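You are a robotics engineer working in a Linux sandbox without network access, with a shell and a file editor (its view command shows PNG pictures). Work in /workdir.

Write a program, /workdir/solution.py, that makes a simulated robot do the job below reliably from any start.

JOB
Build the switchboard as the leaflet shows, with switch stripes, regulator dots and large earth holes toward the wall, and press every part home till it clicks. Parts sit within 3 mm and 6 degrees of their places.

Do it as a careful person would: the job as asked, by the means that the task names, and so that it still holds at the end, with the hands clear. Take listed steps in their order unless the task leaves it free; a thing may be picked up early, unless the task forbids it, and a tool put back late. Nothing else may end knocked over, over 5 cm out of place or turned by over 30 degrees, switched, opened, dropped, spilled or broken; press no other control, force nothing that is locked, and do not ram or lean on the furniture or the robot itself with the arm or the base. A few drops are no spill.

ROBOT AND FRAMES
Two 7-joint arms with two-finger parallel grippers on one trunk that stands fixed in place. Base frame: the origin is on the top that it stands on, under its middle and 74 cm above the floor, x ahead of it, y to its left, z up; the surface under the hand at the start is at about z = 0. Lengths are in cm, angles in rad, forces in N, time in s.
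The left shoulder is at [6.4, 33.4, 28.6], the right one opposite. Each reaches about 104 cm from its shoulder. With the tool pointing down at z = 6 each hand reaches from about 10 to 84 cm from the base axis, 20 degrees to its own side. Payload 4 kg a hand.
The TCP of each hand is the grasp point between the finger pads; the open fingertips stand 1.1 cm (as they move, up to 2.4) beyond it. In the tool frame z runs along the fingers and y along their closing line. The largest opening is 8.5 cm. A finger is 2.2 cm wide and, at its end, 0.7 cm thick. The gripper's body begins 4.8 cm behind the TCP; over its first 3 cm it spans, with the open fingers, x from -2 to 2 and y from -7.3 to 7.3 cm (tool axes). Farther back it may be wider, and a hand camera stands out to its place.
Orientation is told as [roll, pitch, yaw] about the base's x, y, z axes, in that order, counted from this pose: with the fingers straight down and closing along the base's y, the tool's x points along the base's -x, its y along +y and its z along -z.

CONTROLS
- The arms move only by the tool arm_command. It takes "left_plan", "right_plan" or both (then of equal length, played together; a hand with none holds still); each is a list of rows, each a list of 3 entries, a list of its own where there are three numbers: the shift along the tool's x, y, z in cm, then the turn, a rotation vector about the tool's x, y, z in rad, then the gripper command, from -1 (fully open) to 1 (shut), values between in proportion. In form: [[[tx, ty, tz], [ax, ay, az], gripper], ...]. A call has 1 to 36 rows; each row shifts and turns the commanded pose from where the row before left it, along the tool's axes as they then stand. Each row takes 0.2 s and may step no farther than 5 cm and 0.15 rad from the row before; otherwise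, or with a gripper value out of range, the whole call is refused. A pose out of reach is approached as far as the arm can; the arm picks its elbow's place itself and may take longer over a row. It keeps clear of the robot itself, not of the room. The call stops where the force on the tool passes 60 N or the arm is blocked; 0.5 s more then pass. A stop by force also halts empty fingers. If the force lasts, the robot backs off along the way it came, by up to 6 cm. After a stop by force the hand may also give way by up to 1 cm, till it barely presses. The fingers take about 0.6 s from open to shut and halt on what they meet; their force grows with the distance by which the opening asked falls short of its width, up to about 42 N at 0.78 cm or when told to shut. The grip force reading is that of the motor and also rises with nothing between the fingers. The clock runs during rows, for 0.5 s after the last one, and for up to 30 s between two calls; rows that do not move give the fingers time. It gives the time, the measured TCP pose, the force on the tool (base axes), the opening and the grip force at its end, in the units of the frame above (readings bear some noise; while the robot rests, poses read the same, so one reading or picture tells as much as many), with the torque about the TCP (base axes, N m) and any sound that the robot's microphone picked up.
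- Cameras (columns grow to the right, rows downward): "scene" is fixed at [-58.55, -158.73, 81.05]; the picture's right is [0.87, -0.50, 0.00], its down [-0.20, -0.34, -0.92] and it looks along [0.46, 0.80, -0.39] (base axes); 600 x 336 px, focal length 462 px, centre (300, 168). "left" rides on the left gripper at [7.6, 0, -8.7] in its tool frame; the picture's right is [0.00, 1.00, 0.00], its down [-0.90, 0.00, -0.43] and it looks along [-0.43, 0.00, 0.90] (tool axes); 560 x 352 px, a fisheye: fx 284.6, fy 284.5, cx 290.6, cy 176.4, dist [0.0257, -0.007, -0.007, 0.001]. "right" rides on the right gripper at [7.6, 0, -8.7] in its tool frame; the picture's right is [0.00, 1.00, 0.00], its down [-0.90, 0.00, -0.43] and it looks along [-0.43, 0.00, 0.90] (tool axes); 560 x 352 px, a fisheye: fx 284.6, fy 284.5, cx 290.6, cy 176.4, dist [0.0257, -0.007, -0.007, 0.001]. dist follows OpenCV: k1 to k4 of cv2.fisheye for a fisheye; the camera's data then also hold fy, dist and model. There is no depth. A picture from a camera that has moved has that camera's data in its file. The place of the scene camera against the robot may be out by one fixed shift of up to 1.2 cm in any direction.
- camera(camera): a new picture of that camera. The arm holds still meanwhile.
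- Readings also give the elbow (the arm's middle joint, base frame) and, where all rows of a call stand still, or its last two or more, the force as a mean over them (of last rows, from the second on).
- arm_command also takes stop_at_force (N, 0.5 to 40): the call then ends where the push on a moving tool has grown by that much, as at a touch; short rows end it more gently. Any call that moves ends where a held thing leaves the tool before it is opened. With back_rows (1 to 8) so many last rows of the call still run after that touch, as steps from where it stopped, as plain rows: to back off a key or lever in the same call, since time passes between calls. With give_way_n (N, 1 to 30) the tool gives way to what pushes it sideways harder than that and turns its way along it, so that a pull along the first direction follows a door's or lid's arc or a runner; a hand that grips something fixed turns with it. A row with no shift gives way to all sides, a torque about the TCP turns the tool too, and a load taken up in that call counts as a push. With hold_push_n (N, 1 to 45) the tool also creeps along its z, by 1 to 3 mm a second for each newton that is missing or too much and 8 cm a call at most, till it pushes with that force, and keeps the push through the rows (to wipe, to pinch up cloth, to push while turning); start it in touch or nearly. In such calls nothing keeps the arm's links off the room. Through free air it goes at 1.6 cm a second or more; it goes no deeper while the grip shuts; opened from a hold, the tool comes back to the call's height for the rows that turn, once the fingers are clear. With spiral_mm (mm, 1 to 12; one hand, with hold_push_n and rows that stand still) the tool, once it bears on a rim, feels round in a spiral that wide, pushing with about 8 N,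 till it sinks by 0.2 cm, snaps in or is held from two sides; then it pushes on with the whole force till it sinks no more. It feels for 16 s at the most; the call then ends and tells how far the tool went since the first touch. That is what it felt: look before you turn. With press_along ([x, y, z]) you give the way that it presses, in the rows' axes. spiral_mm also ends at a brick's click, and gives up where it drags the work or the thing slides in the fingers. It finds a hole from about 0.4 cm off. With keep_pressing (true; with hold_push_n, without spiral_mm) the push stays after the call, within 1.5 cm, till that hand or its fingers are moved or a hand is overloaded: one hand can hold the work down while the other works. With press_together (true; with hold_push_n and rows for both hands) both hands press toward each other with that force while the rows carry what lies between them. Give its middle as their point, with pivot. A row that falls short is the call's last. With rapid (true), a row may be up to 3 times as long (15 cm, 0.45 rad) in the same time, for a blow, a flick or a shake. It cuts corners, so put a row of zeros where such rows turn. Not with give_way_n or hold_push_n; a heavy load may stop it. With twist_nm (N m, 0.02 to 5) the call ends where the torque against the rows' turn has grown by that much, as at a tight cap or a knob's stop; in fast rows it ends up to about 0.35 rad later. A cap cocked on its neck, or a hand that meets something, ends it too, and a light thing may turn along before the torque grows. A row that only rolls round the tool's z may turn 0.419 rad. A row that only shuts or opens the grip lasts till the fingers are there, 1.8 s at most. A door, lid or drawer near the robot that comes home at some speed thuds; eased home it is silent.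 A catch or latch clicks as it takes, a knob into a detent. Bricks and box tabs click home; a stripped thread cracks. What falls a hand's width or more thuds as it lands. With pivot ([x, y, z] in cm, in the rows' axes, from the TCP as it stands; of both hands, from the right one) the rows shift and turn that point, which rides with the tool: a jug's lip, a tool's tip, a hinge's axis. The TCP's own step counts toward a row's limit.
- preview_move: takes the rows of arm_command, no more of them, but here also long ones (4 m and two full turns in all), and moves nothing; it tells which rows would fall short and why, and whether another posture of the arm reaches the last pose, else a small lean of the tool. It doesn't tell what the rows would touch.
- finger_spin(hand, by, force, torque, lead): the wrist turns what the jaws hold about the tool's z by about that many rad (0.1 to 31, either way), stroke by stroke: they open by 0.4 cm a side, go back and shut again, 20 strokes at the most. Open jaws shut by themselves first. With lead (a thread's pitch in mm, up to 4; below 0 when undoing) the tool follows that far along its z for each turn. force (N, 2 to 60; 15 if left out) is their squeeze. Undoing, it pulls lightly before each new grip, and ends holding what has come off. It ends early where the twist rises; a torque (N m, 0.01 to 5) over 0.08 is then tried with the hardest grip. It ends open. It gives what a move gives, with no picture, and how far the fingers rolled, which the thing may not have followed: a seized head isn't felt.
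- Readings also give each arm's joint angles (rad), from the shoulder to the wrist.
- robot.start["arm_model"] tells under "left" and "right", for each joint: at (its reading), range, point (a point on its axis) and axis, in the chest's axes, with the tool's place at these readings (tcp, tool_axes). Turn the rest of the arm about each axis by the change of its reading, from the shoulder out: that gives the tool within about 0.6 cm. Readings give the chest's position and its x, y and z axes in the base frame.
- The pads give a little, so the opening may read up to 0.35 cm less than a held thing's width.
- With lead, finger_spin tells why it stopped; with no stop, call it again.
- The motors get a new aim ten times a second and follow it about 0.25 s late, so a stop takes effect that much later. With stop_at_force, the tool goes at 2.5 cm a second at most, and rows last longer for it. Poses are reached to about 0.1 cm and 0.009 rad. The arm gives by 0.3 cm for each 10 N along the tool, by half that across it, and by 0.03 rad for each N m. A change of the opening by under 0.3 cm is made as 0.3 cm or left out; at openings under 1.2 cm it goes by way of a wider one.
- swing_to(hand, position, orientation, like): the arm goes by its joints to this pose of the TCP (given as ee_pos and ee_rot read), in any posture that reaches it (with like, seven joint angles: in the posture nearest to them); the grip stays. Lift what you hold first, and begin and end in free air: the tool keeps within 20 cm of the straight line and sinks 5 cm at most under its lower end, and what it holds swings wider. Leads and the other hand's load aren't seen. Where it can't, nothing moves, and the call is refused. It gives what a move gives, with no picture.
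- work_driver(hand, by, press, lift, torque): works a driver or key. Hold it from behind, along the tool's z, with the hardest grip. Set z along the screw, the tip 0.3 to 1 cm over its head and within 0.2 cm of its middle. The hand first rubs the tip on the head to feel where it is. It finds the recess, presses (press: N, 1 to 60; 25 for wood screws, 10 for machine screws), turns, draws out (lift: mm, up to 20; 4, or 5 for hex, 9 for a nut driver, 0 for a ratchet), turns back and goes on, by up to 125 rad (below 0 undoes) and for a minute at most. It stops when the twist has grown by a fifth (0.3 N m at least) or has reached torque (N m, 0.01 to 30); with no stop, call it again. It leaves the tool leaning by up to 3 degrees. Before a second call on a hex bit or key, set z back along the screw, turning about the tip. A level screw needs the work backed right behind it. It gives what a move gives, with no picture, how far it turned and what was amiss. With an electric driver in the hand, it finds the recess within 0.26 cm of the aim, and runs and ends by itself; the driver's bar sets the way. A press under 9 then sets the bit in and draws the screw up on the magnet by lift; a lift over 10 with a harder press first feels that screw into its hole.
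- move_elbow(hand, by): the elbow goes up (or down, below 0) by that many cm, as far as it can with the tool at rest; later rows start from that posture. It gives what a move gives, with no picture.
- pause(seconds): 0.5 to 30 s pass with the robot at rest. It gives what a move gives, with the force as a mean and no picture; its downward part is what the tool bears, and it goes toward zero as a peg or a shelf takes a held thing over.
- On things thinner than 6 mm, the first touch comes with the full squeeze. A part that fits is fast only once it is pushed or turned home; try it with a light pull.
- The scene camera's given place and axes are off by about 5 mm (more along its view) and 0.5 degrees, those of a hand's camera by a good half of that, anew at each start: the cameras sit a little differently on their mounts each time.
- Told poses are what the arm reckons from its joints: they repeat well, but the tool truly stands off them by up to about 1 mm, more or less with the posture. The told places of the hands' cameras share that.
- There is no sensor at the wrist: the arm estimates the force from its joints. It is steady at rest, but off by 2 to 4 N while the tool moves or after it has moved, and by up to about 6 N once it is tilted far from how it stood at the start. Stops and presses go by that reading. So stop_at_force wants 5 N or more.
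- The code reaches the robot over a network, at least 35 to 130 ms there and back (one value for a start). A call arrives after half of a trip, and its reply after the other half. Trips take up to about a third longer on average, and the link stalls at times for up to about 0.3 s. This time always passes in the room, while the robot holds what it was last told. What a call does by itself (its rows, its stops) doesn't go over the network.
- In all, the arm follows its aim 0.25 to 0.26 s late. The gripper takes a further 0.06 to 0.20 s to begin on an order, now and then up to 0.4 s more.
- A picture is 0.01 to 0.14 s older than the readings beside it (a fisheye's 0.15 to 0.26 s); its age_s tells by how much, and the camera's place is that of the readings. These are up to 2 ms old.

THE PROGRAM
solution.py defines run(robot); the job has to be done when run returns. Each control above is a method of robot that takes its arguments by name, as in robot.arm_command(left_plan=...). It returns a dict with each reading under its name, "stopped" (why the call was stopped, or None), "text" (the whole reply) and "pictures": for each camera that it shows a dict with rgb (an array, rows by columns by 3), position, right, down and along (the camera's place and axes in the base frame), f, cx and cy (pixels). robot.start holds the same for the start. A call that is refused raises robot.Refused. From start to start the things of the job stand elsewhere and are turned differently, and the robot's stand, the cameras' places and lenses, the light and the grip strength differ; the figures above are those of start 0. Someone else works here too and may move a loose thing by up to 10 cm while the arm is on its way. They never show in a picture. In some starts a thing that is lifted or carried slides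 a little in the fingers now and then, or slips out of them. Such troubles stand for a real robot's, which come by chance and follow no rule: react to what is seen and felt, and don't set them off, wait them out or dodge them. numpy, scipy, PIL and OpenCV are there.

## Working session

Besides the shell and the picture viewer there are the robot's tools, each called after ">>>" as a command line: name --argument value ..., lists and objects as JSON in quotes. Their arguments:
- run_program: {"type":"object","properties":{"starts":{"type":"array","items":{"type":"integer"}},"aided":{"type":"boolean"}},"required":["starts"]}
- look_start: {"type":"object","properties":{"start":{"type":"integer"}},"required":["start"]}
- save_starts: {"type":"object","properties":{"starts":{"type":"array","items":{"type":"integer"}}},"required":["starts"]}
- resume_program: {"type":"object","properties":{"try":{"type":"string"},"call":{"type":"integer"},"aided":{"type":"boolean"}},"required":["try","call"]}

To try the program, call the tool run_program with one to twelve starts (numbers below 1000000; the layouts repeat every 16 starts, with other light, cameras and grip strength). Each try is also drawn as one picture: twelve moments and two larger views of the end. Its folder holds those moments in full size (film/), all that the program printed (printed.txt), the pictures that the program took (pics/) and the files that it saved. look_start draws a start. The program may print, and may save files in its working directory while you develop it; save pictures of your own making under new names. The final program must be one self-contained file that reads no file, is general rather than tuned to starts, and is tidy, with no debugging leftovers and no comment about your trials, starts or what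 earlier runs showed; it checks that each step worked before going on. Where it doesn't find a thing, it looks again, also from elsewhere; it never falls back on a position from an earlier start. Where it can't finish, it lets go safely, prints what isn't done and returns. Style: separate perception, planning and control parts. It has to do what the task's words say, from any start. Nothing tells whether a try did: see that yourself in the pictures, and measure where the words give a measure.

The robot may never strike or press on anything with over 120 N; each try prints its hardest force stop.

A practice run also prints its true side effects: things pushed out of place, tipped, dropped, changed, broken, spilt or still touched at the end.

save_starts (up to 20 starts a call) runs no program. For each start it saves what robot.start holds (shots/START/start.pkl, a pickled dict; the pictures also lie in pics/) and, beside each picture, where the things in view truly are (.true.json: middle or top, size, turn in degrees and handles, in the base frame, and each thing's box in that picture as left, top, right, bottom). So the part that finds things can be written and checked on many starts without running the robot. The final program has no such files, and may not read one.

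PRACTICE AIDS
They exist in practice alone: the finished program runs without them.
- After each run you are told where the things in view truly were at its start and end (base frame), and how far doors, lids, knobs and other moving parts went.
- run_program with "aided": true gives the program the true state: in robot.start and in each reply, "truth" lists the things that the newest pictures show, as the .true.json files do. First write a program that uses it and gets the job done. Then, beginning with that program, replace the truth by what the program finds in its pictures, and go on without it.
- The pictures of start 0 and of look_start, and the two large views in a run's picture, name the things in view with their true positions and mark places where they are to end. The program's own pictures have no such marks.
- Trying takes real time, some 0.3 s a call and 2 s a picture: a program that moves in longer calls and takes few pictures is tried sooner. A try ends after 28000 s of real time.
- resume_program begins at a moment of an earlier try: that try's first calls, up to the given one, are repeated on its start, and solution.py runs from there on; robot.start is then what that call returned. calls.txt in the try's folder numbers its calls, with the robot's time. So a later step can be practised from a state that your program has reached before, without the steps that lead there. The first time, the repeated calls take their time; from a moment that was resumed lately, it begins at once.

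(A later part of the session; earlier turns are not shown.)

```bash
cd /workdir; cat src/e_sight.py src/f_scene.py | head -c 29500
```

```text
# ======================================================================================
# Perception: telling the parts apart
# ======================================================================================

# Colour features less those of the table nearby: means, then spreads.
# Two rows for each material: its upright faces, then those that face up.
# The last row is for things of a stronger green than the table's.
LOOKS = np.array([
    [-0.50, 0.00, -0.02, 0.45, 0.055, 0.075], [0.00, 0.00, 0.00, 0.18, 0.035, 0.035],
    [-0.90, 0.11, 0.05, 0.35, 0.060, 0.110], [-0.20, 0.18, 0.19, 0.22, 0.040, 0.045],
    [0.25, 0.12, 0.10, 0.36, 0.050, 0.070], [0.88, 0.17, 0.16, 0.24, 0.040, 0.040],
    [0.00, 0.12, 0.10, 0.36, 0.050, 0.070], [0.60, 0.17, 0.17, 0.24, 0.040, 0.040],
    [-0.55, 0.95, -0.05, 0.40, 0.400, 0.150], [0.00, 0.95, 0.05, 0.35, 0.400, 0.150],
    [-0.50, 0.70, -0.65, 0.35, 0.170, 0.300], [0.20, 0.65, -0.60, 0.28, 0.200, 0.300],
    [-0.50, -0.55, -0.45, 0.40, 0.170, 0.220],
], np.float32)
LEVEL = [0.5, 0.5, 0.08, 0, 0, 0.15]


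def table_colours(picture):
    """For each pixel the colour features of the bare table around it."""
    features = colour_features(cv2.GaussianBlur(picture.rgb, (0, 0), 0.7))
    weight = ramp(greenness(features), 0.06, 0.13) * picture.usable
    sums = np.dstack([features * weight[..., None], weight]).astype(np.float32)
    sums = cv2.resize(sums, None, fx=0.25, fy=0.25, interpolation=cv2.INTER_AREA)
    sums = cv2.GaussianBlur(sums, (0, 0), 5) + 0.01 * cv2.GaussianBlur(sums, (0, 0), 25) + 1e-12
    return cv2.resize(sums[..., :3] / sums[..., 3:], picture.rgb.shape[1::-1])


def gains(picture, table):
    """For each pixel and each row of LOOKS, how much better it explains the pixel than the table does."""
    off = ((colour_features(picture.rgb) - table)[..., None, :] - LOOKS[:, :3]) / LOOKS[:, 3:]
    cost = 3.5 * np.log1p((off * off).sum(-1) / 4) + np.log(LOOKS[:, 3:]).sum(1)
    gain = np.clip(cost[..., :2].min(-1, keepdims=True) - cost, -8, 8) * picture.usable[..., None]
    gain[..., :2] = 0
    return gain.astype(np.float32)


def looks_of(view, shape, at):
    """For each pixel the row of LOOKS that it would show; 0 beside the shape."""
    rows = 2 * shape.materials
    rows[shape.patches] += shape.normals @ at[2, :3] > 0.6
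    return rows[view.labels(shape, at)]


@dataclass
class Sighting:
    poses: dict       # the best pose of each kind that it might be
    doubts: dict      # how much worse than the best each kind fits
    distance: float   # from which it was seen


class Neighbourhood:
    """The part of a picture around one thing, for trying shapes on it."""

    def __init__(self, picture, table, point, radius, scale=None):
        self.view = picture.close_up(point, radius, scale)
        self.gain = gains(self.view, sample(table, picture.project(point)[None], border=cv2.BORDER_REPLICATE)[0])
        self.scale = self.view.focal[0] / np.linalg.norm(point - picture.eye)

    def score(self, shape, at):
        rows = looks_of(self.view, shape, at)
        return np.take_along_axis(self.gain, rows[..., None], -1).sum() / self.scale ** 2

    def best_shift(self, shape, at, reach):
        """The score and the pose after the best level shift of up to reach cm."""
        rows = looks_of(self.view, shape, at)
        down, right = np.nonzero(rows)
        steps = np.arange(-int(reach * self.scale), int(reach * self.scale) + 1, 2)
        shifts = grid(steps, steps).astype(int)
        height, width, count = self.gain.shape
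        index = ((down * width + right) * count + rows[down, right])[:, None] + shifts @ [count, width * count]
        scores = self.gain.take(index, mode="clip").sum(0)
        centre = place(at, shape.centre)
        found = self.view.on_plane(self.view.project(centre) + shifts[scores.argmax()], centre[2])
        return scores.max() / self.scale ** 2, shifted(at, found - centre)

    def confirms(self, shape, at):
        """Whether the shape is in view at this pose, with its colours and edges, and is no piece of a larger thing."""
        inside = self.view.labels(shape, at) > 0
        if not inside.any() or self.view.usable[inside].mean() < 0.8:
            return False
        foreign = inside | (cv2.GaussianBlur(self.gain.max(-1), (0, 0), 0.12 * self.scale) > 2.2)
        blobs = ndimage.label(ndimage.maximum_filter(foreign, int(0.45 * self.scale)))[0] * foreign
        beyond = (blobs == blobs[inside][0]) & (ndimage.distance_transform_edt(~inside) > 0.45 * self.scale)
        mean_gain = self.score(shape, at) * self.scale ** 2 / inside.sum()
        self.stats = beyond.sum() / self.scale ** 2, mean_gain, agreement(self.view, shape, at)
        sharp = agreement(self.view, shape, at) > (0.25 if shape.smooth else 0.38)
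        return sharp and mean_gain > 0.7 and beyond.sum() < 1.5 * self.scale ** 2


def settled(kind, rough, floor):
    """The resting pose of this kind that is nearest to a rough pose, or None."""
    rest = max(kind.rests, key=lambda candidate: candidate[2, :3] @ rough[2, :3])
    if rest[2, :3] @ rough[2, :3] < 0.94:
        return None
    at = flat_pose(0, 0, floor, yaw_of(rough @ inverse(rest))) @ rest
    return shifted(at, (place(rough, Z * 1.5) - place(at, Z * 1.5)) * [1, 1, 0])


def rough_poses(near, point, floor):
    """The best few guesses at what lies at this point, as (kind, pose). One kind stands for all of its size."""
    manners = [(kind, rest) for kind in (WHITE_SWITCH, OUTLET, LENS, KNOB) for rest in kind.rests]
    manners += [(kind, rest) for kind in (INDICATOR, REGULATOR) for rest in kind.rests[6:]]
    guesses = []
    for kind, rest in manners:
        level = abs(rest[2, 2]) > 0.97
        if level or min(rest[2, :2]) < -0.25:
            period = {"narrow": np.pi, "wide": np.pi / 2, "cap": 0.1}[kind.family] if level else 2 * np.pi
            tries = [near.best_shift(kind.shape, flat_pose(*point[:2], floor, yaw) @ rest, 2.0)
                     for yaw in np.arange(0, period - 0.01, np.pi / 12)]
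            guesses.append((*max(tries, key=lambda attempt: attempt[0]), kind))
    guesses.sort(key=lambda guess: -guess[0])
    return [(kind, at) for score, at, kind in guesses[:3] if score > 0.75 * guesses[0][0]]


def identify(picture, table, guesses, floor):
    """Tries each kind and each way round on rough (kind, pose) guesses; gives the best as a sighting, or None."""
    point = place(guesses[0][1], guesses[0][0].shape.centre)
    wide, near = Neighbourhood(picture, table, point, 4.6, 8), Neighbourhood(picture, table, point, 4.6)
    fits = []
    for guessed, rough in guesses:
        rough = refine(wide.view, guessed.shape, rough, np.eye(3), LEVEL, (4, 3, 2))
        for kind in [other for other in SMALL_KINDS if other.family == guessed.family]:
            if kind.family == "cap" and kind is not guessed:
                continue
            for quarters in range(0, 4, {"narrow": 2, "wide": 1, "cap": 4}[kind.family]):
                at = settled(kind, rough @ flat_pose(0, 0, 0, quarters * np.pi / 2), floor)
                if at is not None:
                    at = refine(near.view, kind.shape, at, np.eye(3), LEVEL, (3, 2, 1.5))
                    fits.append((near.score(kind.shape, at) + feature_support(near.view, kind.shape, at), kind, at))
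    best, kind, at = max(fits, key=lambda fit: fit[0], default=(0, None, None))
    if kind is None or not near.confirms(kind.shape, at):
        return None
    fits = sorted((fit for fit in fits if fit[1].family == kind.family), key=lambda fit: fit[0])
    doubts, poses = {fit[1]: best - fit[0] for fit in fits}, {fit[1]: fit[2] for fit in fits}
    distance = float(np.linalg.norm(picture.eye - point))
    return Sighting(poses, doubts, distance)


def recognise(picture, table, point, floor=0.0):
    guesses = rough_poses(Neighbourhood(picture, table, point, 6.0, 5), point, floor)
    return identify(picture, table, guesses, floor) if guesses else None


def feature_support(view, shape, at):
    """How well the view bears out the edges of what stands on a module's face, or is drawn on it."""
    points, normals, found, clarity = match_edges(view, shape, at, 2)
    miss = ((view.project(place(at, points)) - found) * normals).sum(1)
    feature = (points[:, 2] > FACE - 0.01) & (np.abs(points[:, :2]) < shape.high[:2] - 0.1).all(1)
    return 0.6 * float((ramp(clarity, 0, 0.3) * ramp(np.abs(miss), 1.4, 0.4) - 0.4)[feature].sum())


# ======================================================================================
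# Perception: the scene
# ======================================================================================

def best_placement(evidence, plane, yaws, weights):
    """Slides a pattern over evidence on a level grid; gives its best pose and score.

    weights(u, v) gives the pattern, for each layer of evidence, at these distances from its middle.
    """
    step = plane[1, 0, 0] - plane[0, 0, 0]
    steps = np.arange(-int(17 / step), int(17 / step) + 1) * step
    x, y = np.meshgrid(steps, steps, indexing="ij")
    results = []
    for yaw in yaws:
        patterns = weights(np.abs(x * np.cos(yaw) + y * np.sin(yaw)), np.abs(y * np.cos(yaw) - x * np.sin(yaw)))
        scores = sum(cv2.filter2D(layer.astype(np.float32), -1, pattern.astype(np.float32), borderType=cv2.BORDER_CONSTANT)
                     for layer, pattern in zip(evidence, patterns))
        results.append((scores.max(), flat_pose(*plane.reshape(-1, 3)[scores.argmax()], yaw)))
    return max(results, key=lambda result: result[0])[::-1]


def level_grid(centre, reach, step):
    steps = np.arange(-reach, reach + step / 2, step)
    return (grid(steps, steps, [0]) + centre).reshape(len(steps), len(steps), 3)


def share(region):
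    return region / region.sum()


def against_table(picture):
    """Colour features, the table's typical ones, and how little each pixel looks like the table."""
    features = colour_features(cv2.GaussianBlur(picture.rgb, (0, 0), 0.6))
    green = greenness(features)
    return features, np.median(features[green > np.percentile(green, 80)], 0), ramp(green, 0.13, 0.05)


def find_board(pictures, near=None):
    """The board, up to half a turn, as a grey plate with two darker rows; with the strength of the evidence."""
    if near is None:
        plane, yaws = level_grid([45, 0, BOARD_TOP], 75, 0.5), np.radians(np.arange(0, 180, 4))
    else:
        plane, yaws = level_grid(near[:3, 3], 18, 0.2), yaw_of(near) + np.radians(np.arange(-7, 8))
    blur = 2.5 / (plane[1, 0, 0] - plane[0, 0, 0])
    plate, shade = np.zeros((2,) + plane.shape[:2])
    for picture in pictures:
        features, table, foreign = against_table(picture)
        off = features - table
        pixels = picture.project(plane)
        seen = picture.shows(pixels)
        grey = seen * sample(foreign * ramp(off[..., 0], 0.55, 0.3) * ramp(off[..., 1] - off[..., 2], 0.4, 0.2), pixels)
        brightness = sample(features[..., 0], pixels)
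        mean = cv2.GaussianBlur(brightness * grey, (0, 0), blur) / (cv2.GaussianBlur(grey, (0, 0), blur) + 1e-3)
        plate += (2 * grey - 1) * seen
        shade += np.clip(brightness - mean, -0.4, 0.4) * grey

    def weights(u, v):
        top, rows = (u < 10.9) & (v < 7.7), (u < 9.1) & (np.abs(v - ROW) < 2.05)
        around = (u < 14) & (v < 11) & ((u > 11.4) | (v > 8.2))
        return share(top) - 0.5 * share(around), 3 * (share(top & ~rows) - share(rows))

    return best_placement([plate, shade], plane, yaws, weights)


def facing_wall(board, pictures):
    """Turns the board's frame so that y points to the side where the leaflet hides the table."""
    def bare(side):
        points = place(board, grid(np.arange(-14, 15, 2), side * np.arange(23, 36, 2), [-BOARD_TOP]))
        return np.max([picture.shows(picture.project(points)) * (1 - sample(against_table(picture)[2], picture.project(points)))
                       for picture in pictures], 0).mean()

    return board if bare(-1) > bare(1) else board @ flat_pose(0, 0, 0, np.pi)


def leaflet_evidence(picture, ground, stands):
    """For each stand (u, v, yaw) of the leaflet, how well its white rim shows there against the table."""
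    features, table, foreign = against_table(picture)
    white = foreign * ramp(features[..., 0] - table[0], 0.1, 0.4) * ramp(features[..., 2], -0.35, -0.2)
    white = ((white - 0.5) * picture.usable).astype(np.float32)
    across, up, scores = np.linspace(-20, 20, 9), np.linspace(1, 24, 6), np.zeros(len(stands))
    for inset in (0.35, -0.35, 1.0, -1.0, -2.5):
        half = LEAFLET_WIDTH / 2 - inset
        rim = np.concatenate([grid(across, [inset], [0]), grid([-half, half], up, [0])]) @ turn(X * LEAFLET_LEAN).T
        rim[:, 2] = np.maximum(rim[:, 2], 0)
        flat = (rim[:, 0] + 1j * rim[:, 1]) * np.exp(1j * stands[:, 2:]) + stands[:, :1] + 1j * stands[:, 1:2]
        points = place(ground, np.stack(np.broadcast_arrays(flat.real, flat.imag, rim[:, 2]), -1))
        scores += sample(white, picture.project(points)).sum(1) * (1.5 if inset > 0 else -1)
    return scores


def find_cover(picture, centre, height):
    """The cover as a bright frame with two windows, refined by its edges; None if it is not in the picture."""
    plane = level_grid([*centre[:2], height + 0.7], 45, 0.5)
    features, table, foreign = against_table(picture)
    pixels = picture.project(plane)
    bright = sample(foreign * ramp(features[..., 0] - table[0], 0.15, 0.45), pixels)

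    def weights(u, v):
        outline, windows = (u < 11.4) & (v < 8.2), (u < 9.3) & (np.abs(v - ROW) < 2.35)
        return [share(outline & ~windows) - 0.6 * share(windows) - 0.4 * share((u < 13.4) & (v < 10.2) & ~outline)]

    rough, score = best_placement([(bright - 0.5) * picture.shows(pixels)], plane, np.radians(np.arange(0, 180, 5)), weights)
    return track_cover(picture, shifted(rough, -0.7 * Z)) if score > 0.45 else None


def track_cover(picture, rough):
    shape, freedom = COVER.shape, [0.7, 0.7, 0.15, 0.008, 0.008, 0.06]
    at = refine(picture.close_up(rough[:3, 3], 16, 7), shape, rough, np.eye(3), freedom, (6, 4, 3, 2))
    view = picture.close_up(at[:3, 3], 16)
    at = refine(view, shape, at, np.eye(3), freedom)
    if agreement(view, shape, at) < 0.6 or picture.shows(picture.project(place(at, shape.corners))).mean() < 0.3:
        return None
    return Sighting({COVER: at}, {COVER: 0.0}, float(np.linalg.norm(picture.eye - at[:3, 3])))


@dataclass(eq=False)
class Part:
    """A loose part as it is believed to be."""
    kind: Kind
    pose: np.ndarray
    doubts: dict = field(default_factory=dict)
    poses: dict = field(default_factory=dict)
    distance: float = np.inf
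    age: int = 99         # pictures taken since it was last measured from close by
    misses: int = 0       # close views in a row that did not bear it out
    floor: float = 0.0
    failed: list = field(default_factory=list)   # tool poses at which taking it went wrong
    identity: object = field(default_factory=object)

    @staticmethod
    def seen_as(sighting):
        part = Part(None, None)
        part.update(sighting)
        return part

    @property
    def centre(self):
        return place(self.pose, self.kind.shape.centre)

    @property
    def box(self):
        return self.kind.shape.box(self.pose)

    @property
    def upright(self):
        return self.pose[2, 2] > 0.97

    def update(self, sighting):
        weight = min(1.0, (20 / sighting.distance) ** 2)
        self.doubts = {kind: 0.4 * self.doubts.get(kind, 0) + weight * doubt for kind, doubt in sighting.doubts.items()}
        self.poses, self.distance, self.misses = sighting.poses, sighting.distance, 0
        self.age = 0 if sighting.distance < 35 else 99
        self.become(min(self.doubts, key=self.doubts.get))

    def become(self, kind):
        self.kind, self.pose = kind, self.poses.get(kind, self.pose)

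    def doubt(self, kind):
        """How unlikely it is of this kind. The looks count less while its face is not up."""
        return (self.doubts.get(kind, 1e4) - min(self.doubts.values())) * (1 if self.upright else 0.25)


class Scene:
    """All that the pictures have told about the table and what is on it."""
    STEP = 0.5

    def __init__(self, board):
        self.board = board
        self.boards = {side: board for side in SIDES}   # the board as each arm has measured it
        self.parts, self.seated, self.clutter, self.puzzles = [], [], [], []
        self.battens = None
        self.ground = shifted(board, -board[2, 3] * Z)
        self.u, self.v = np.arange(-75, 75, self.STEP), np.arange(-50, 55, self.STEP)
        self.cells = place(self.ground, grid(self.u, self.v, [0])).reshape(len(self.u), len(self.v), 3)
        self.bare, self.bare_from_afar = np.zeros((2,) + self.cells.shape[:2], bool)
        self.covered = np.zeros(self.bare.shape, int)
        self.unsearched = np.zeros(self.bare.shape)
        self.search_again(board[:3, 3], 40)
        self.stands = grid(np.arange(-18, 18.1, 0.5), np.arange(15, 28.1, 0.5), np.radians(np.arange(-12, 13, 2)))
        self.stand_scores = np.zeros(len(self.stands))
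        self.leaflet = self.wall = None

    def spare(self, kind):
        """How many more parts of this kind seem to lie about than are still needed."""
        needed = sum(seat.kind is kind and seat not in self.seated for seat in SEATS)
        return sum(part.kind is kind for part in self.parts) - needed

    def sort_out(self):
        """Names the parts so that they fit both their looks and the list of what is still needed."""
        wanted = [seat.kind for seat in SEATS if seat not in self.seated]
        costs = [[part.doubt(kind) for kind in wanted] + [5.0] * len(self.parts) for part in self.parts]
        for row, column in zip(*linear_sum_assignment(costs or [[]])):
            part = self.parts[row]
            part.become(wanted[column] if column < len(wanted) else min(part.doubts, key=part.doubts.get))

    # ---- what stands in the way

    def fixtures(self):
        top = -self.board[2, 3]
        return [Box.between(self.board, (-11.4, -8.2, top), (11.4, 8.2, 0)),
                Box.between(self.board, (-14.2, -10.4, top), (14.2, 10.4, top + 1.3)),
                Box.between(self.board, (4.3, 8, top), (6.8, 11, top + 4.2))]

    def seated_boxes(self):
        return [seat.kind.shape.box(seat.pose(self.board)) for seat in self.seated]

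    def obstacles(self, without=None):
        boxes = [self.leaflet, self.wall, *self.fixtures(), *self.seated_boxes(), *self.clutter]
        boxes += [part.box for part in self.parts if without is None or part.identity is not without.identity]
        return boxes + ([] if self.battens is None else [self.battens])

    def note_leaflet(self, picture):
        distance = np.linalg.norm(picture.eye - place(self.ground, (0, 25, 10)))
        self.stand_scores += leaflet_evidence(picture, self.ground, self.stands) * min(1, 45 / distance) ** 2
        u, v, yaw = self.stands[self.stand_scores.argmax()]
        sheet = self.ground @ flat_pose(u, v, 0, yaw) @ pose(axes=turn(X * LEAFLET_LEAN))
        half = LEAFLET_WIDTH / 2 + 0.7
        self.leaflet = Box.between(sheet, (-half, 0, -14), (half, LEAFLET_HEIGHT + 1.5, 0.7))

    def place_wall(self):
        """Puts the wall right behind the farthest bare table that has been seen."""
        wide = ndimage.binary_opening(self.bare | self.bare_from_afar, np.ones((9, 9)))
        wall = max(self.v[wide.any(0)].max(initial=0) - 2, 36)
        self.wall = Box.between(self.ground, (-300, wall, -50), (300, wall + 100, 250))

    def place_clutter(self):
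        """Boxes around whatever else was seen to stand on the table."""
        unknown = (self.covered > 0) & ~self.bare & (np.abs(self.u) < 70)[:, None] & (np.abs(self.v) < 38)
        labels, count = ndimage.label(ndimage.binary_opening(unknown, np.ones((4, 4))))
        self.clutter = []
        for index, region in enumerate(ndimage.find_objects(labels), 1):
            points = self.cells[region][labels[region] == index][:, :2].astype(np.float32)
            (x, y), (width, length), angle = cv2.minAreaRect(points)
            box = Box(flat_pose(x, y, 2.5, np.radians(angle)), np.array([width / 2 + 0.7, length / 2 + 0.7, 2.5]))
            if 9 < max(width, length) < 30 and all(box.distance(part.centre) > 2 for part in self.parts):
                self.clutter.append(box)

    def room(self, without):
        """Points of the table, and the distance from each to anything that is not known to be bare table."""
        bare = ndimage.binary_closing(self.bare, np.ones((3, 3)))
        points = self.cells[::4, ::4].reshape(-1, 3)
        room = ndimage.distance_transform_edt(np.pad(bare, 1))[1:-1:4, 1:-1:4].ravel() * self.STEP
        inland = np.all([self.over_table(points + shift) for shift in grid([-5, 5], [-5, 5], [0])], 0)
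        return points, inland * np.min([room, *[box.distance(points + Z) for box in self.obstacles(without)]], 0)

    def over_table(self, points):
        u, v, _ = place(inverse(self.ground), points).T
        return (np.abs(u) < 68) & (np.abs(v) < 37) & (self.leaflet.distance(points * [1, 1, 0] + Z) > 0)

    # ---- looking

    def search_again(self, centre, spread):
        distance = np.linalg.norm((self.cells - centre)[..., :2], axis=-1)
        on_table = (np.abs(self.u) < 60)[:, None] & (np.abs(self.v) < 36)
        self.unsearched = np.maximum(self.unsearched, on_table / (1 + (distance / spread) ** 2))

    def unsearched_cells(self):
        """Some cells where a part might still lie, and the square cm that each stands for."""
        cells, weights = self.cells[::5, ::5].reshape(-1, 3), self.unsearched[::5, ::5].ravel()
        free = np.min([box.distance(cells + 0.5 * Z) for box in [self.leaflet, *self.fixtures()]], 0) > 1.5
        return cells[free & (weights > 0)], weights[free & (weights > 0)] * (5 * self.STEP) ** 2

    @staticmethod
    def searchable(picture, cells):
        """Whether a part on each cell would show whole and large enough in the picture."""
        offset = picture.eye - cells
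        near = (np.linalg.norm(offset, axis=-1) < 53) & (unit(offset)[..., 2] > 0.6)
        pixels = picture.project(cells)
        return near & np.all([picture.shows(pixels + shift) for shift in grid([-13, 13], [-13, 13])], 0)

    def note_from_afar(self, picture):
        green = (against_table(picture)[2] < 0.5).astype(np.uint8)
        self.bare_from_afar |= sample(green, picture.project(self.cells), cv2.INTER_NEAREST) > 0
        self.place_wall()
        self.note_leaflet(picture)

    def note(self, picture):
        """Brings the table's map and the loose parts up to date with a hand camera's picture."""
        table = table_colours(picture)
        foreign = cv2.GaussianBlur(gains(picture, table).max(-1), (0, 0), 1) > 2
        for part in self.parts:
            part.age += 1
        self.note_cover(picture)
        small = [part for part in self.parts if part.kind is not COVER]
        for part in sorted(small, key=lambda part: np.linalg.norm(part.centre - picture.eye)):
            self.recheck(part, picture, table, foreign)
        unexplained = self.discover(picture, table, foreign)
        self.sort_out()
        self.note_table(picture, foreign)
        for point in unexplained:
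            if sum(apart(point, other) < 2 for other in self.puzzles) < 3:
                near = np.linalg.norm((self.cells - point)[..., :2], axis=-1) < 3
                self.unsearched[near] = 1
        self.puzzles += unexplained

    def note_table(self, picture, foreign):
        def on_cells(image):
            return sample(image.astype(np.uint8), pixels, cv2.INTER_NEAREST) > 0

        pixels, clear = picture.project(self.cells), self.masked(picture, [self.leaflet, *self.fixtures()])
        green = greenness(colour_features(cv2.GaussianBlur(picture.rgb, (0, 0), 1))) > 0.09
        self.bare |= on_cells(green & ~foreign & (clear.usable > 0)) & (unit(picture.eye - self.cells)[..., 2] > 0.35)
        searched = self.searchable(clear, self.cells)
        self.covered += searched & on_cells(foreign & (self.without(picture).usable > 0))
        self.unsearched *= np.where(searched, 0, np.where(self.searchable(picture, self.cells), 0.5, 1))
        self.place_wall()
        self.place_clutter()

    @staticmethod
    def masked(picture, boxes, keep=None):
        """The picture with the robot and these boxes masked, but where the box to keep stands before them."""
        def paint(boxes, balls):
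            for box in boxes:
                picture.paint_box(mask, box, 0, 0.4 if box.half.max() > 5 else 0.2)
            for ball in balls:
                picture.paint_ball(mask, ball, 0)

        mask, boxes = np.ones_like(picture.usable), boxes + MAST_BOXES
        paint(boxes, picture.robot)
        if keep is not None:
            picture.paint_box(mask, keep, 1, 0.2)
            sight = np.linspace(keep.corners(), picture.eye, 40).reshape(-1, 3)
            paint([box for box in boxes if box.distance(sight).min() < 0],
                  [ball for ball in picture.robot if np.linalg.norm(sight - ball[:3], axis=1).min() < ball[3] - 0.5])
        return replace(picture, usable=picture.usable & mask)

    def without(self, picture, keep=None):
        """The picture with all known things masked, but for the part to keep."""
        boxes = [box for box in self.obstacles(keep) if not any(box is other for other in [self.wall, *self.clutter])]
        return self.masked(picture, boxes, keep and keep.box)

    def note_cover(self, picture):
        if any(seat.kind is COVER for seat in self.seated):
            return
        cover = next((part for part in self.parts if part.kind is COVER), None)
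        sighting = None
        if cover is not None:
            distance = np.linalg.norm(cover.centre - picture.eye)
            if distance > min(1.2 * cover.distance + 8, 60) or picture.shows(picture.project(place(cover.pose, COVER.shape.corners))).mean() < 0.45:
                return
            sighting = track_cover(picture, cover.pose)
        sighting = sighting or find_cover(picture, picture.eye, BATTEN) or (cover and find_cover(picture, picture.eye, 0))
        if sighting and cover is None:
            cover = Part.seen_as(sighting)
            self.parts.append(cover)
            below = flat_pose(*cover.pose[:2, 3], 0, yaw_of(cover.pose))
            self.battens = self.battens or Box.between(below, (-9.5, -8.8, 0), (9.5, 8.8, BATTEN))
        elif sighting:
            cover.update(sighting)
        elif cover is not None and distance < 30:
            self.lose(cover)

    def lose(self, part):
        self.parts.remove(part)
        self.search_again(part.centre, 10)

    def recheck(self, part, picture, table, foreign):
        """Drops a part that is gone from its place, and measures it anew where this picture shows it well."""
        distance = np.linalg.norm(part.centre - picture.eye)
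        steep = unit(picture.eye - part.centre)[2] > 0.5
        if distance > 55 or not steep or not picture.shows(picture.project(part.centre)[None])[0]:
            return
        alone = self.without(picture, part)
        if alone.shows(picture.project(part.box.corners() * 0.8 + part.centre * 0.2)).mean() < 0.7:
            return
        if foreign[(picture.labels(part.kind.shape, part.pose) > 0) & (alone.usable > 0)].mean() < 0.2:
            self.lose(part)
        elif distance < max(0.85 * part.distance, 24):
            sighting = identify(alone, table, [(part.kind, part.pose)], part.floor)
            sighting = sighting or recognise(alone, table, part.centre, part.floor)
            if sighting:
                part.update(sighting)
            else:
                part.distance, part.misses = np.inf, part.misses + (distance < 30)
                if part.misses >= 4:
                    self.lose(part)

    def discover(self, picture, table, foreign):
        """Adds the parts that were not known yet; gives the places of things that it cannot make out."""
        unexplained = []
        for _ in range(3):
            free = self.without(picture)
            blobs = cv2.morphologyEx(foreign.astype(np.uint8) & free.usable, cv2.MORPH_OPEN, np.ones((3, 3)))
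            _, _, stats, centres = cv2.connectedComponentsWithStats(blobs)
            found = False
            for area, point in zip(stats[1:, cv2.CC_STAT_AREA], picture.on_plane(centres[1:], 1.2)):
                distance = np.linalg.norm(point - picture.eye)
                u, v, _ = place(inverse(self.ground), point)
                if (distance > 55 or picture.eye[2] < 0.55 * distance or not 1.3 < area * (distance / picture.focal[0]) ** 2 < 70
                        or abs(u) > 62 or abs(v) > 39 or any(apart(point, other) < 1.5 for other in unexplained)):
                    continue
                sighting = recognise(self.without(picture), table, point)
                if sighting:
                    part = Part.seen_as(sighting)
                    self.parts = [other for other in self.parts if apart(other.centre, part.centre) > 1.8] + [part]
                    found = True
                elif free.shows(picture.project(point + grid([-1.5, 1.5], [-1.5, 1.5], [0]))).all():
                    unexplained.append(point)
            if not found:
                break
        return unexplained
```

```bash
cd /workdir; cat src/e_sight.py src/f_scene.py | tail -c +29400; cat src/g_space.py
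```

```text
    break
        return unexplained


# ======================================================================================
# Planning: room to move
# ======================================================================================

HOVER = 7.0
AMPLE = 4.0
TUCKED = np.array([[0, -0.05, 0, 1.25, 0, 1.9, 0], [0, -0.3, 0, 1.25, 0, 1.9, 0]])


def carried(tools, balls):
    """Balls that ride with the tool, for each tool pose."""
    centres = balls[:, :3] @ np.swapaxes(tools[..., :3, :3], -1, -2) + tools[..., None, :3, 3]
    return np.concatenate([centres, np.broadcast_to(balls[:, 3:], centres.shape[:-1] + (1,))], -1)


def lowest(balls):
    return (balls[..., 2] - balls[..., 3]).min(-1)


def cheapest_path(costs, true_cost):
    """The steps from node 0 to node 1, or None. The hopeful costs are corrected as steps come into question."""
    checked = set()
    while len(checked) < 800:
        total, before = dijkstra(costs, indices=0, return_predecessors=True)
        if not np.isfinite(total[1]):
            break
        steps = [(before[1], 1)]
        while steps[0][0] != 0:
            steps.insert(0, (before[steps[0][0]], steps[0][0]))
        if checked.issuperset(steps):
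            return steps
        for a, b in set(steps) - checked:
            costs[a, b] = costs[b, a] = true_cost(a, b)
            checked |= {(a, b), (b, a)}
    return None


@dataclass
class Station:
    """A tool pose that an arm can come down to, with the posture from which it does so."""
    side: str
    tool: np.ndarray
    hover: np.ndarray
    joints: np.ndarray
    cost: float
    index: int


class Space:
    """The room that one arm has among boxes and balls."""

    def __init__(self, side, kinematics, boxes, *balls):
        self.side, self.kinematics, self.balls = side, kinematics, np.concatenate([MAST_BALLS, *balls])
        self.boxes = [(box, box.corners().min(0), box.corners().max(0)) for box in MAST_BOXES + boxes]

    def gap(self, balls, own_column=False):
        """For each set of balls its distance from the things in the room, up to AMPLE."""
        centres, radii = balls[..., :3].reshape(-1, 3), balls[..., 3].reshape(-1)
        gaps = np.full(len(radii), AMPLE)
        bottoms, reach = centres[:, 2] - radii, AMPLE + radii.max(initial=0)
        low, high = centres.min(0, initial=np.inf) - reach, centres.max(0, initial=-np.inf) + reach
        for box, box_low, box_high in self.boxes:
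            if (box_low < high).all() and (box_high > low).all():
                near = np.flatnonzero(bottoms < box_high[2] + AMPLE)
                gaps[near] = np.minimum(gaps[near], box.distance(centres[near]) - radii[near])
        others = np.concatenate([self.balls, self.kinematics.column]) if own_column else self.balls
        others = others[((others[:, :3] + others[:, 3:] > low) & (others[:, :3] - others[:, 3:] < high)).all(1)]
        if len(others):
            gaps = np.minimum(gaps, (cdist(centres, others[:, :3]) - others[:, 3]).min(1) - radii - 0.7)
        return gaps.reshape(balls.shape[:-1]).min(-1)

    def arm_gap(self, joints, hand):
        """The gap around the links, and between the upper arm and the hand."""
        elbow, wrist, tool = self.kinematics.forward(joints)
        balls = carried(tool, hand)
        own = line_distance(balls[..., :3], self.kinematics.shoulder, elbow[..., None, :]) - balls[..., 3]
        return np.minimum(self.gap(self.kinematics.links(elbow, wrist)), own.min(-1) - LINK_RADIUS) - 1

    def clearance(self, joints, hand):
        balls = carried(self.kinematics.forward(joints)[2], hand)
        return np.minimum.reduce([self.gap(balls, True), lowest(balls), self.arm_gap(joints, hand)])

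    def stations(self, tools, hand, start, extra=0.0, away=HOVER * Z):
        """The tool poses that can be reached in a straight line from this far away, cheapest first."""
        hovers = shifted(tools, away)
        (joints, cost), (above, cost_above) = self.kinematics.postures(tools), self.kinematics.postures(hovers)
        cost = np.where(np.abs(above - joints).max(-1) < 0.7, np.maximum(cost, cost_above), np.inf)
        wrists = tools[:, :3, 3] - self.kinematics.hand_length * tools[:, :3, 2]
        across = ramp(wrists[:, 0], 20, 0) * ramp(wrists[:, 1] * np.sign(self.kinematics.shoulder[1]), 20, 5)
        cost = 3 * cost + swing_time(start, above) + (extra + 25 * across)[:, None]
        rows = np.flatnonzero(np.isfinite(cost).any(1) & (lowest(carried(tools, hand)) > 0.15))
        way = np.stack([tools[rows] + share * (hovers - tools)[rows] for share in (0, 0.25, 0.55, 1)])
        gaps = self.gap(carried(way, hand), True).min(0)
        rows, gaps = rows[gaps > 0.15], gaps[gaps > 0.15]
        choices = np.argsort(cost[rows], 1)[:, :4]
        pairs = rows[:, None], choices
        arm_gaps = self.arm_gap(np.stack([joints[pairs], above[pairs]]), hand).min(0)
        cost = cost[pairs] + np.where(arm_gaps > 0.15, 12 * ramp(arm_gaps, 2.5, 0), np.inf)
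        cost += (30 * ramp(gaps, 1.0, 0) + 6 * ramp(gaps, 3, 0))[:, None]
        found = [Station(self.side, tools[row], hovers[row], above[row, choice[costs.argmin()]], costs.min(), row)
                 for row, choice, costs in zip(rows, choices, cost) if np.isfinite(costs.min())]
        return sorted(found, key=lambda station: station.cost)

    def nearest_postures(self, tools, like):
        joints, cost = self.kinematics.postures(tools)
        distance = np.abs(joints - like[:, None]).sum(-1) + 0.2 * cost
        return joints[np.arange(len(tools)), distance.argmin(1)][np.isfinite(distance.min(1))]

    def detours(self, start, goal):
        """Postures that may lead round what lies between two others."""
        share = np.linspace(0, 1, 5)[:, None]
        between = start + share * (goal - start)
        tools = self.kinematics.forward(between)[2]
        tools[:, :3, 3] = tools[0, :3, 3] + share * (tools[-1, :3, 3] - tools[0, :3, 3])
        inward = unit((self.kinematics.shoulder - tools[:, :3, 3]) * [1, 1, 0])
        shifts = [up * Z + back * inward for up, back in ((0, 0), (6, 0), (14, 0), (26, 0), (6, 12), (8, -12), (24, 14))]
        moved = [self.nearest_postures(shifted(tools, shift), between) for shift in shifts + [5 * Z + 14 * X]]
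        tucked = [np.where([0, 1, 1, 1, 1, 1, 0], tuck * self.kinematics.signs, between) for tuck in TUCKED]
        swung = [end + np.outer([-0.6, -0.3, 0.3, 0.6], np.eye(7)[0]) for end in (start, goal)]
        postures = np.concatenate([*moved, *tucked, *swung])
        postures = np.concatenate([postures, postures + np.random.normal(0, 0.25, postures.shape)])
        return np.clip(postures, self.kinematics.limits[0] + 0.1, self.kinematics.limits[1] - 0.1)

    def swing_cost(self, first, second, hand, surcharge, margin):
        """The cost of going straight by the joints; infinite where the arm would come too near to something."""
        count = int(np.abs(second - first) @ [70, 70, 40, 50, 25, 30, 10] / 3) + 3
        joints = np.linspace(first, second, count)
        points = self.kinematics.forward(joints)[2][:, :3, 3]
        way = np.r_[0, np.cumsum(np.linalg.norm(np.diff(points, axis=0), axis=1))]
        clearance = self.clearance(joints, hand)
        wanted = np.minimum(clearance[0] + 0.08 * way, clearance[-1] + 0.08 * (way[-1] - way)) - 0.3
        if (clearance < np.minimum(wanted, margin)).any():
            return np.inf
        return swing_time(first, second) + float(surcharge(points)[1:] @ np.diff(way))

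    def route(self, start, goal, hand, surcharge):
        """Postures to swing through; surcharge(points) tells how unwelcome each place of the tool is."""
        if self.swing_cost(start, goal, hand, surcharge, 2.5) < swing_time(start, goal) + 2:
            return self.short_swings(start, goal)
        for margin in (2.5, 2.0, 1.2, 0.8, 0.8):
            nodes = self.detours(start, goal)
            nodes = np.concatenate([[start, goal], nodes[self.clearance(nodes, hand) > margin]])
            path = cheapest_path(swing_time(nodes[:, None], nodes[None]),
                                 lambda a, b: self.swing_cost(nodes[a], nodes[b], hand, surcharge, margin))
            if path:
                return [joints for a, b in path for joints in self.short_swings(nodes[a], nodes[b])]
        raise Trouble("there is no clear way for the arm")

    def short_swings(self, first, second):
        """Divides a swing until the tool keeps near the straight line in each piece."""
        points = self.kinematics.forward(np.linspace(first, second, 21))[2][:, :3, 3]
        straying = line_distance(points, points[0], points[-1] + 1e-6).max()
        if straying < 14 and points[:, 2].min() > min(points[0, 2], points[-1, 2]) - 3:
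            return [second]
        middle = (first + second) / 2
        return self.short_swings(first, middle) + self.short_swings(middle, second)
```

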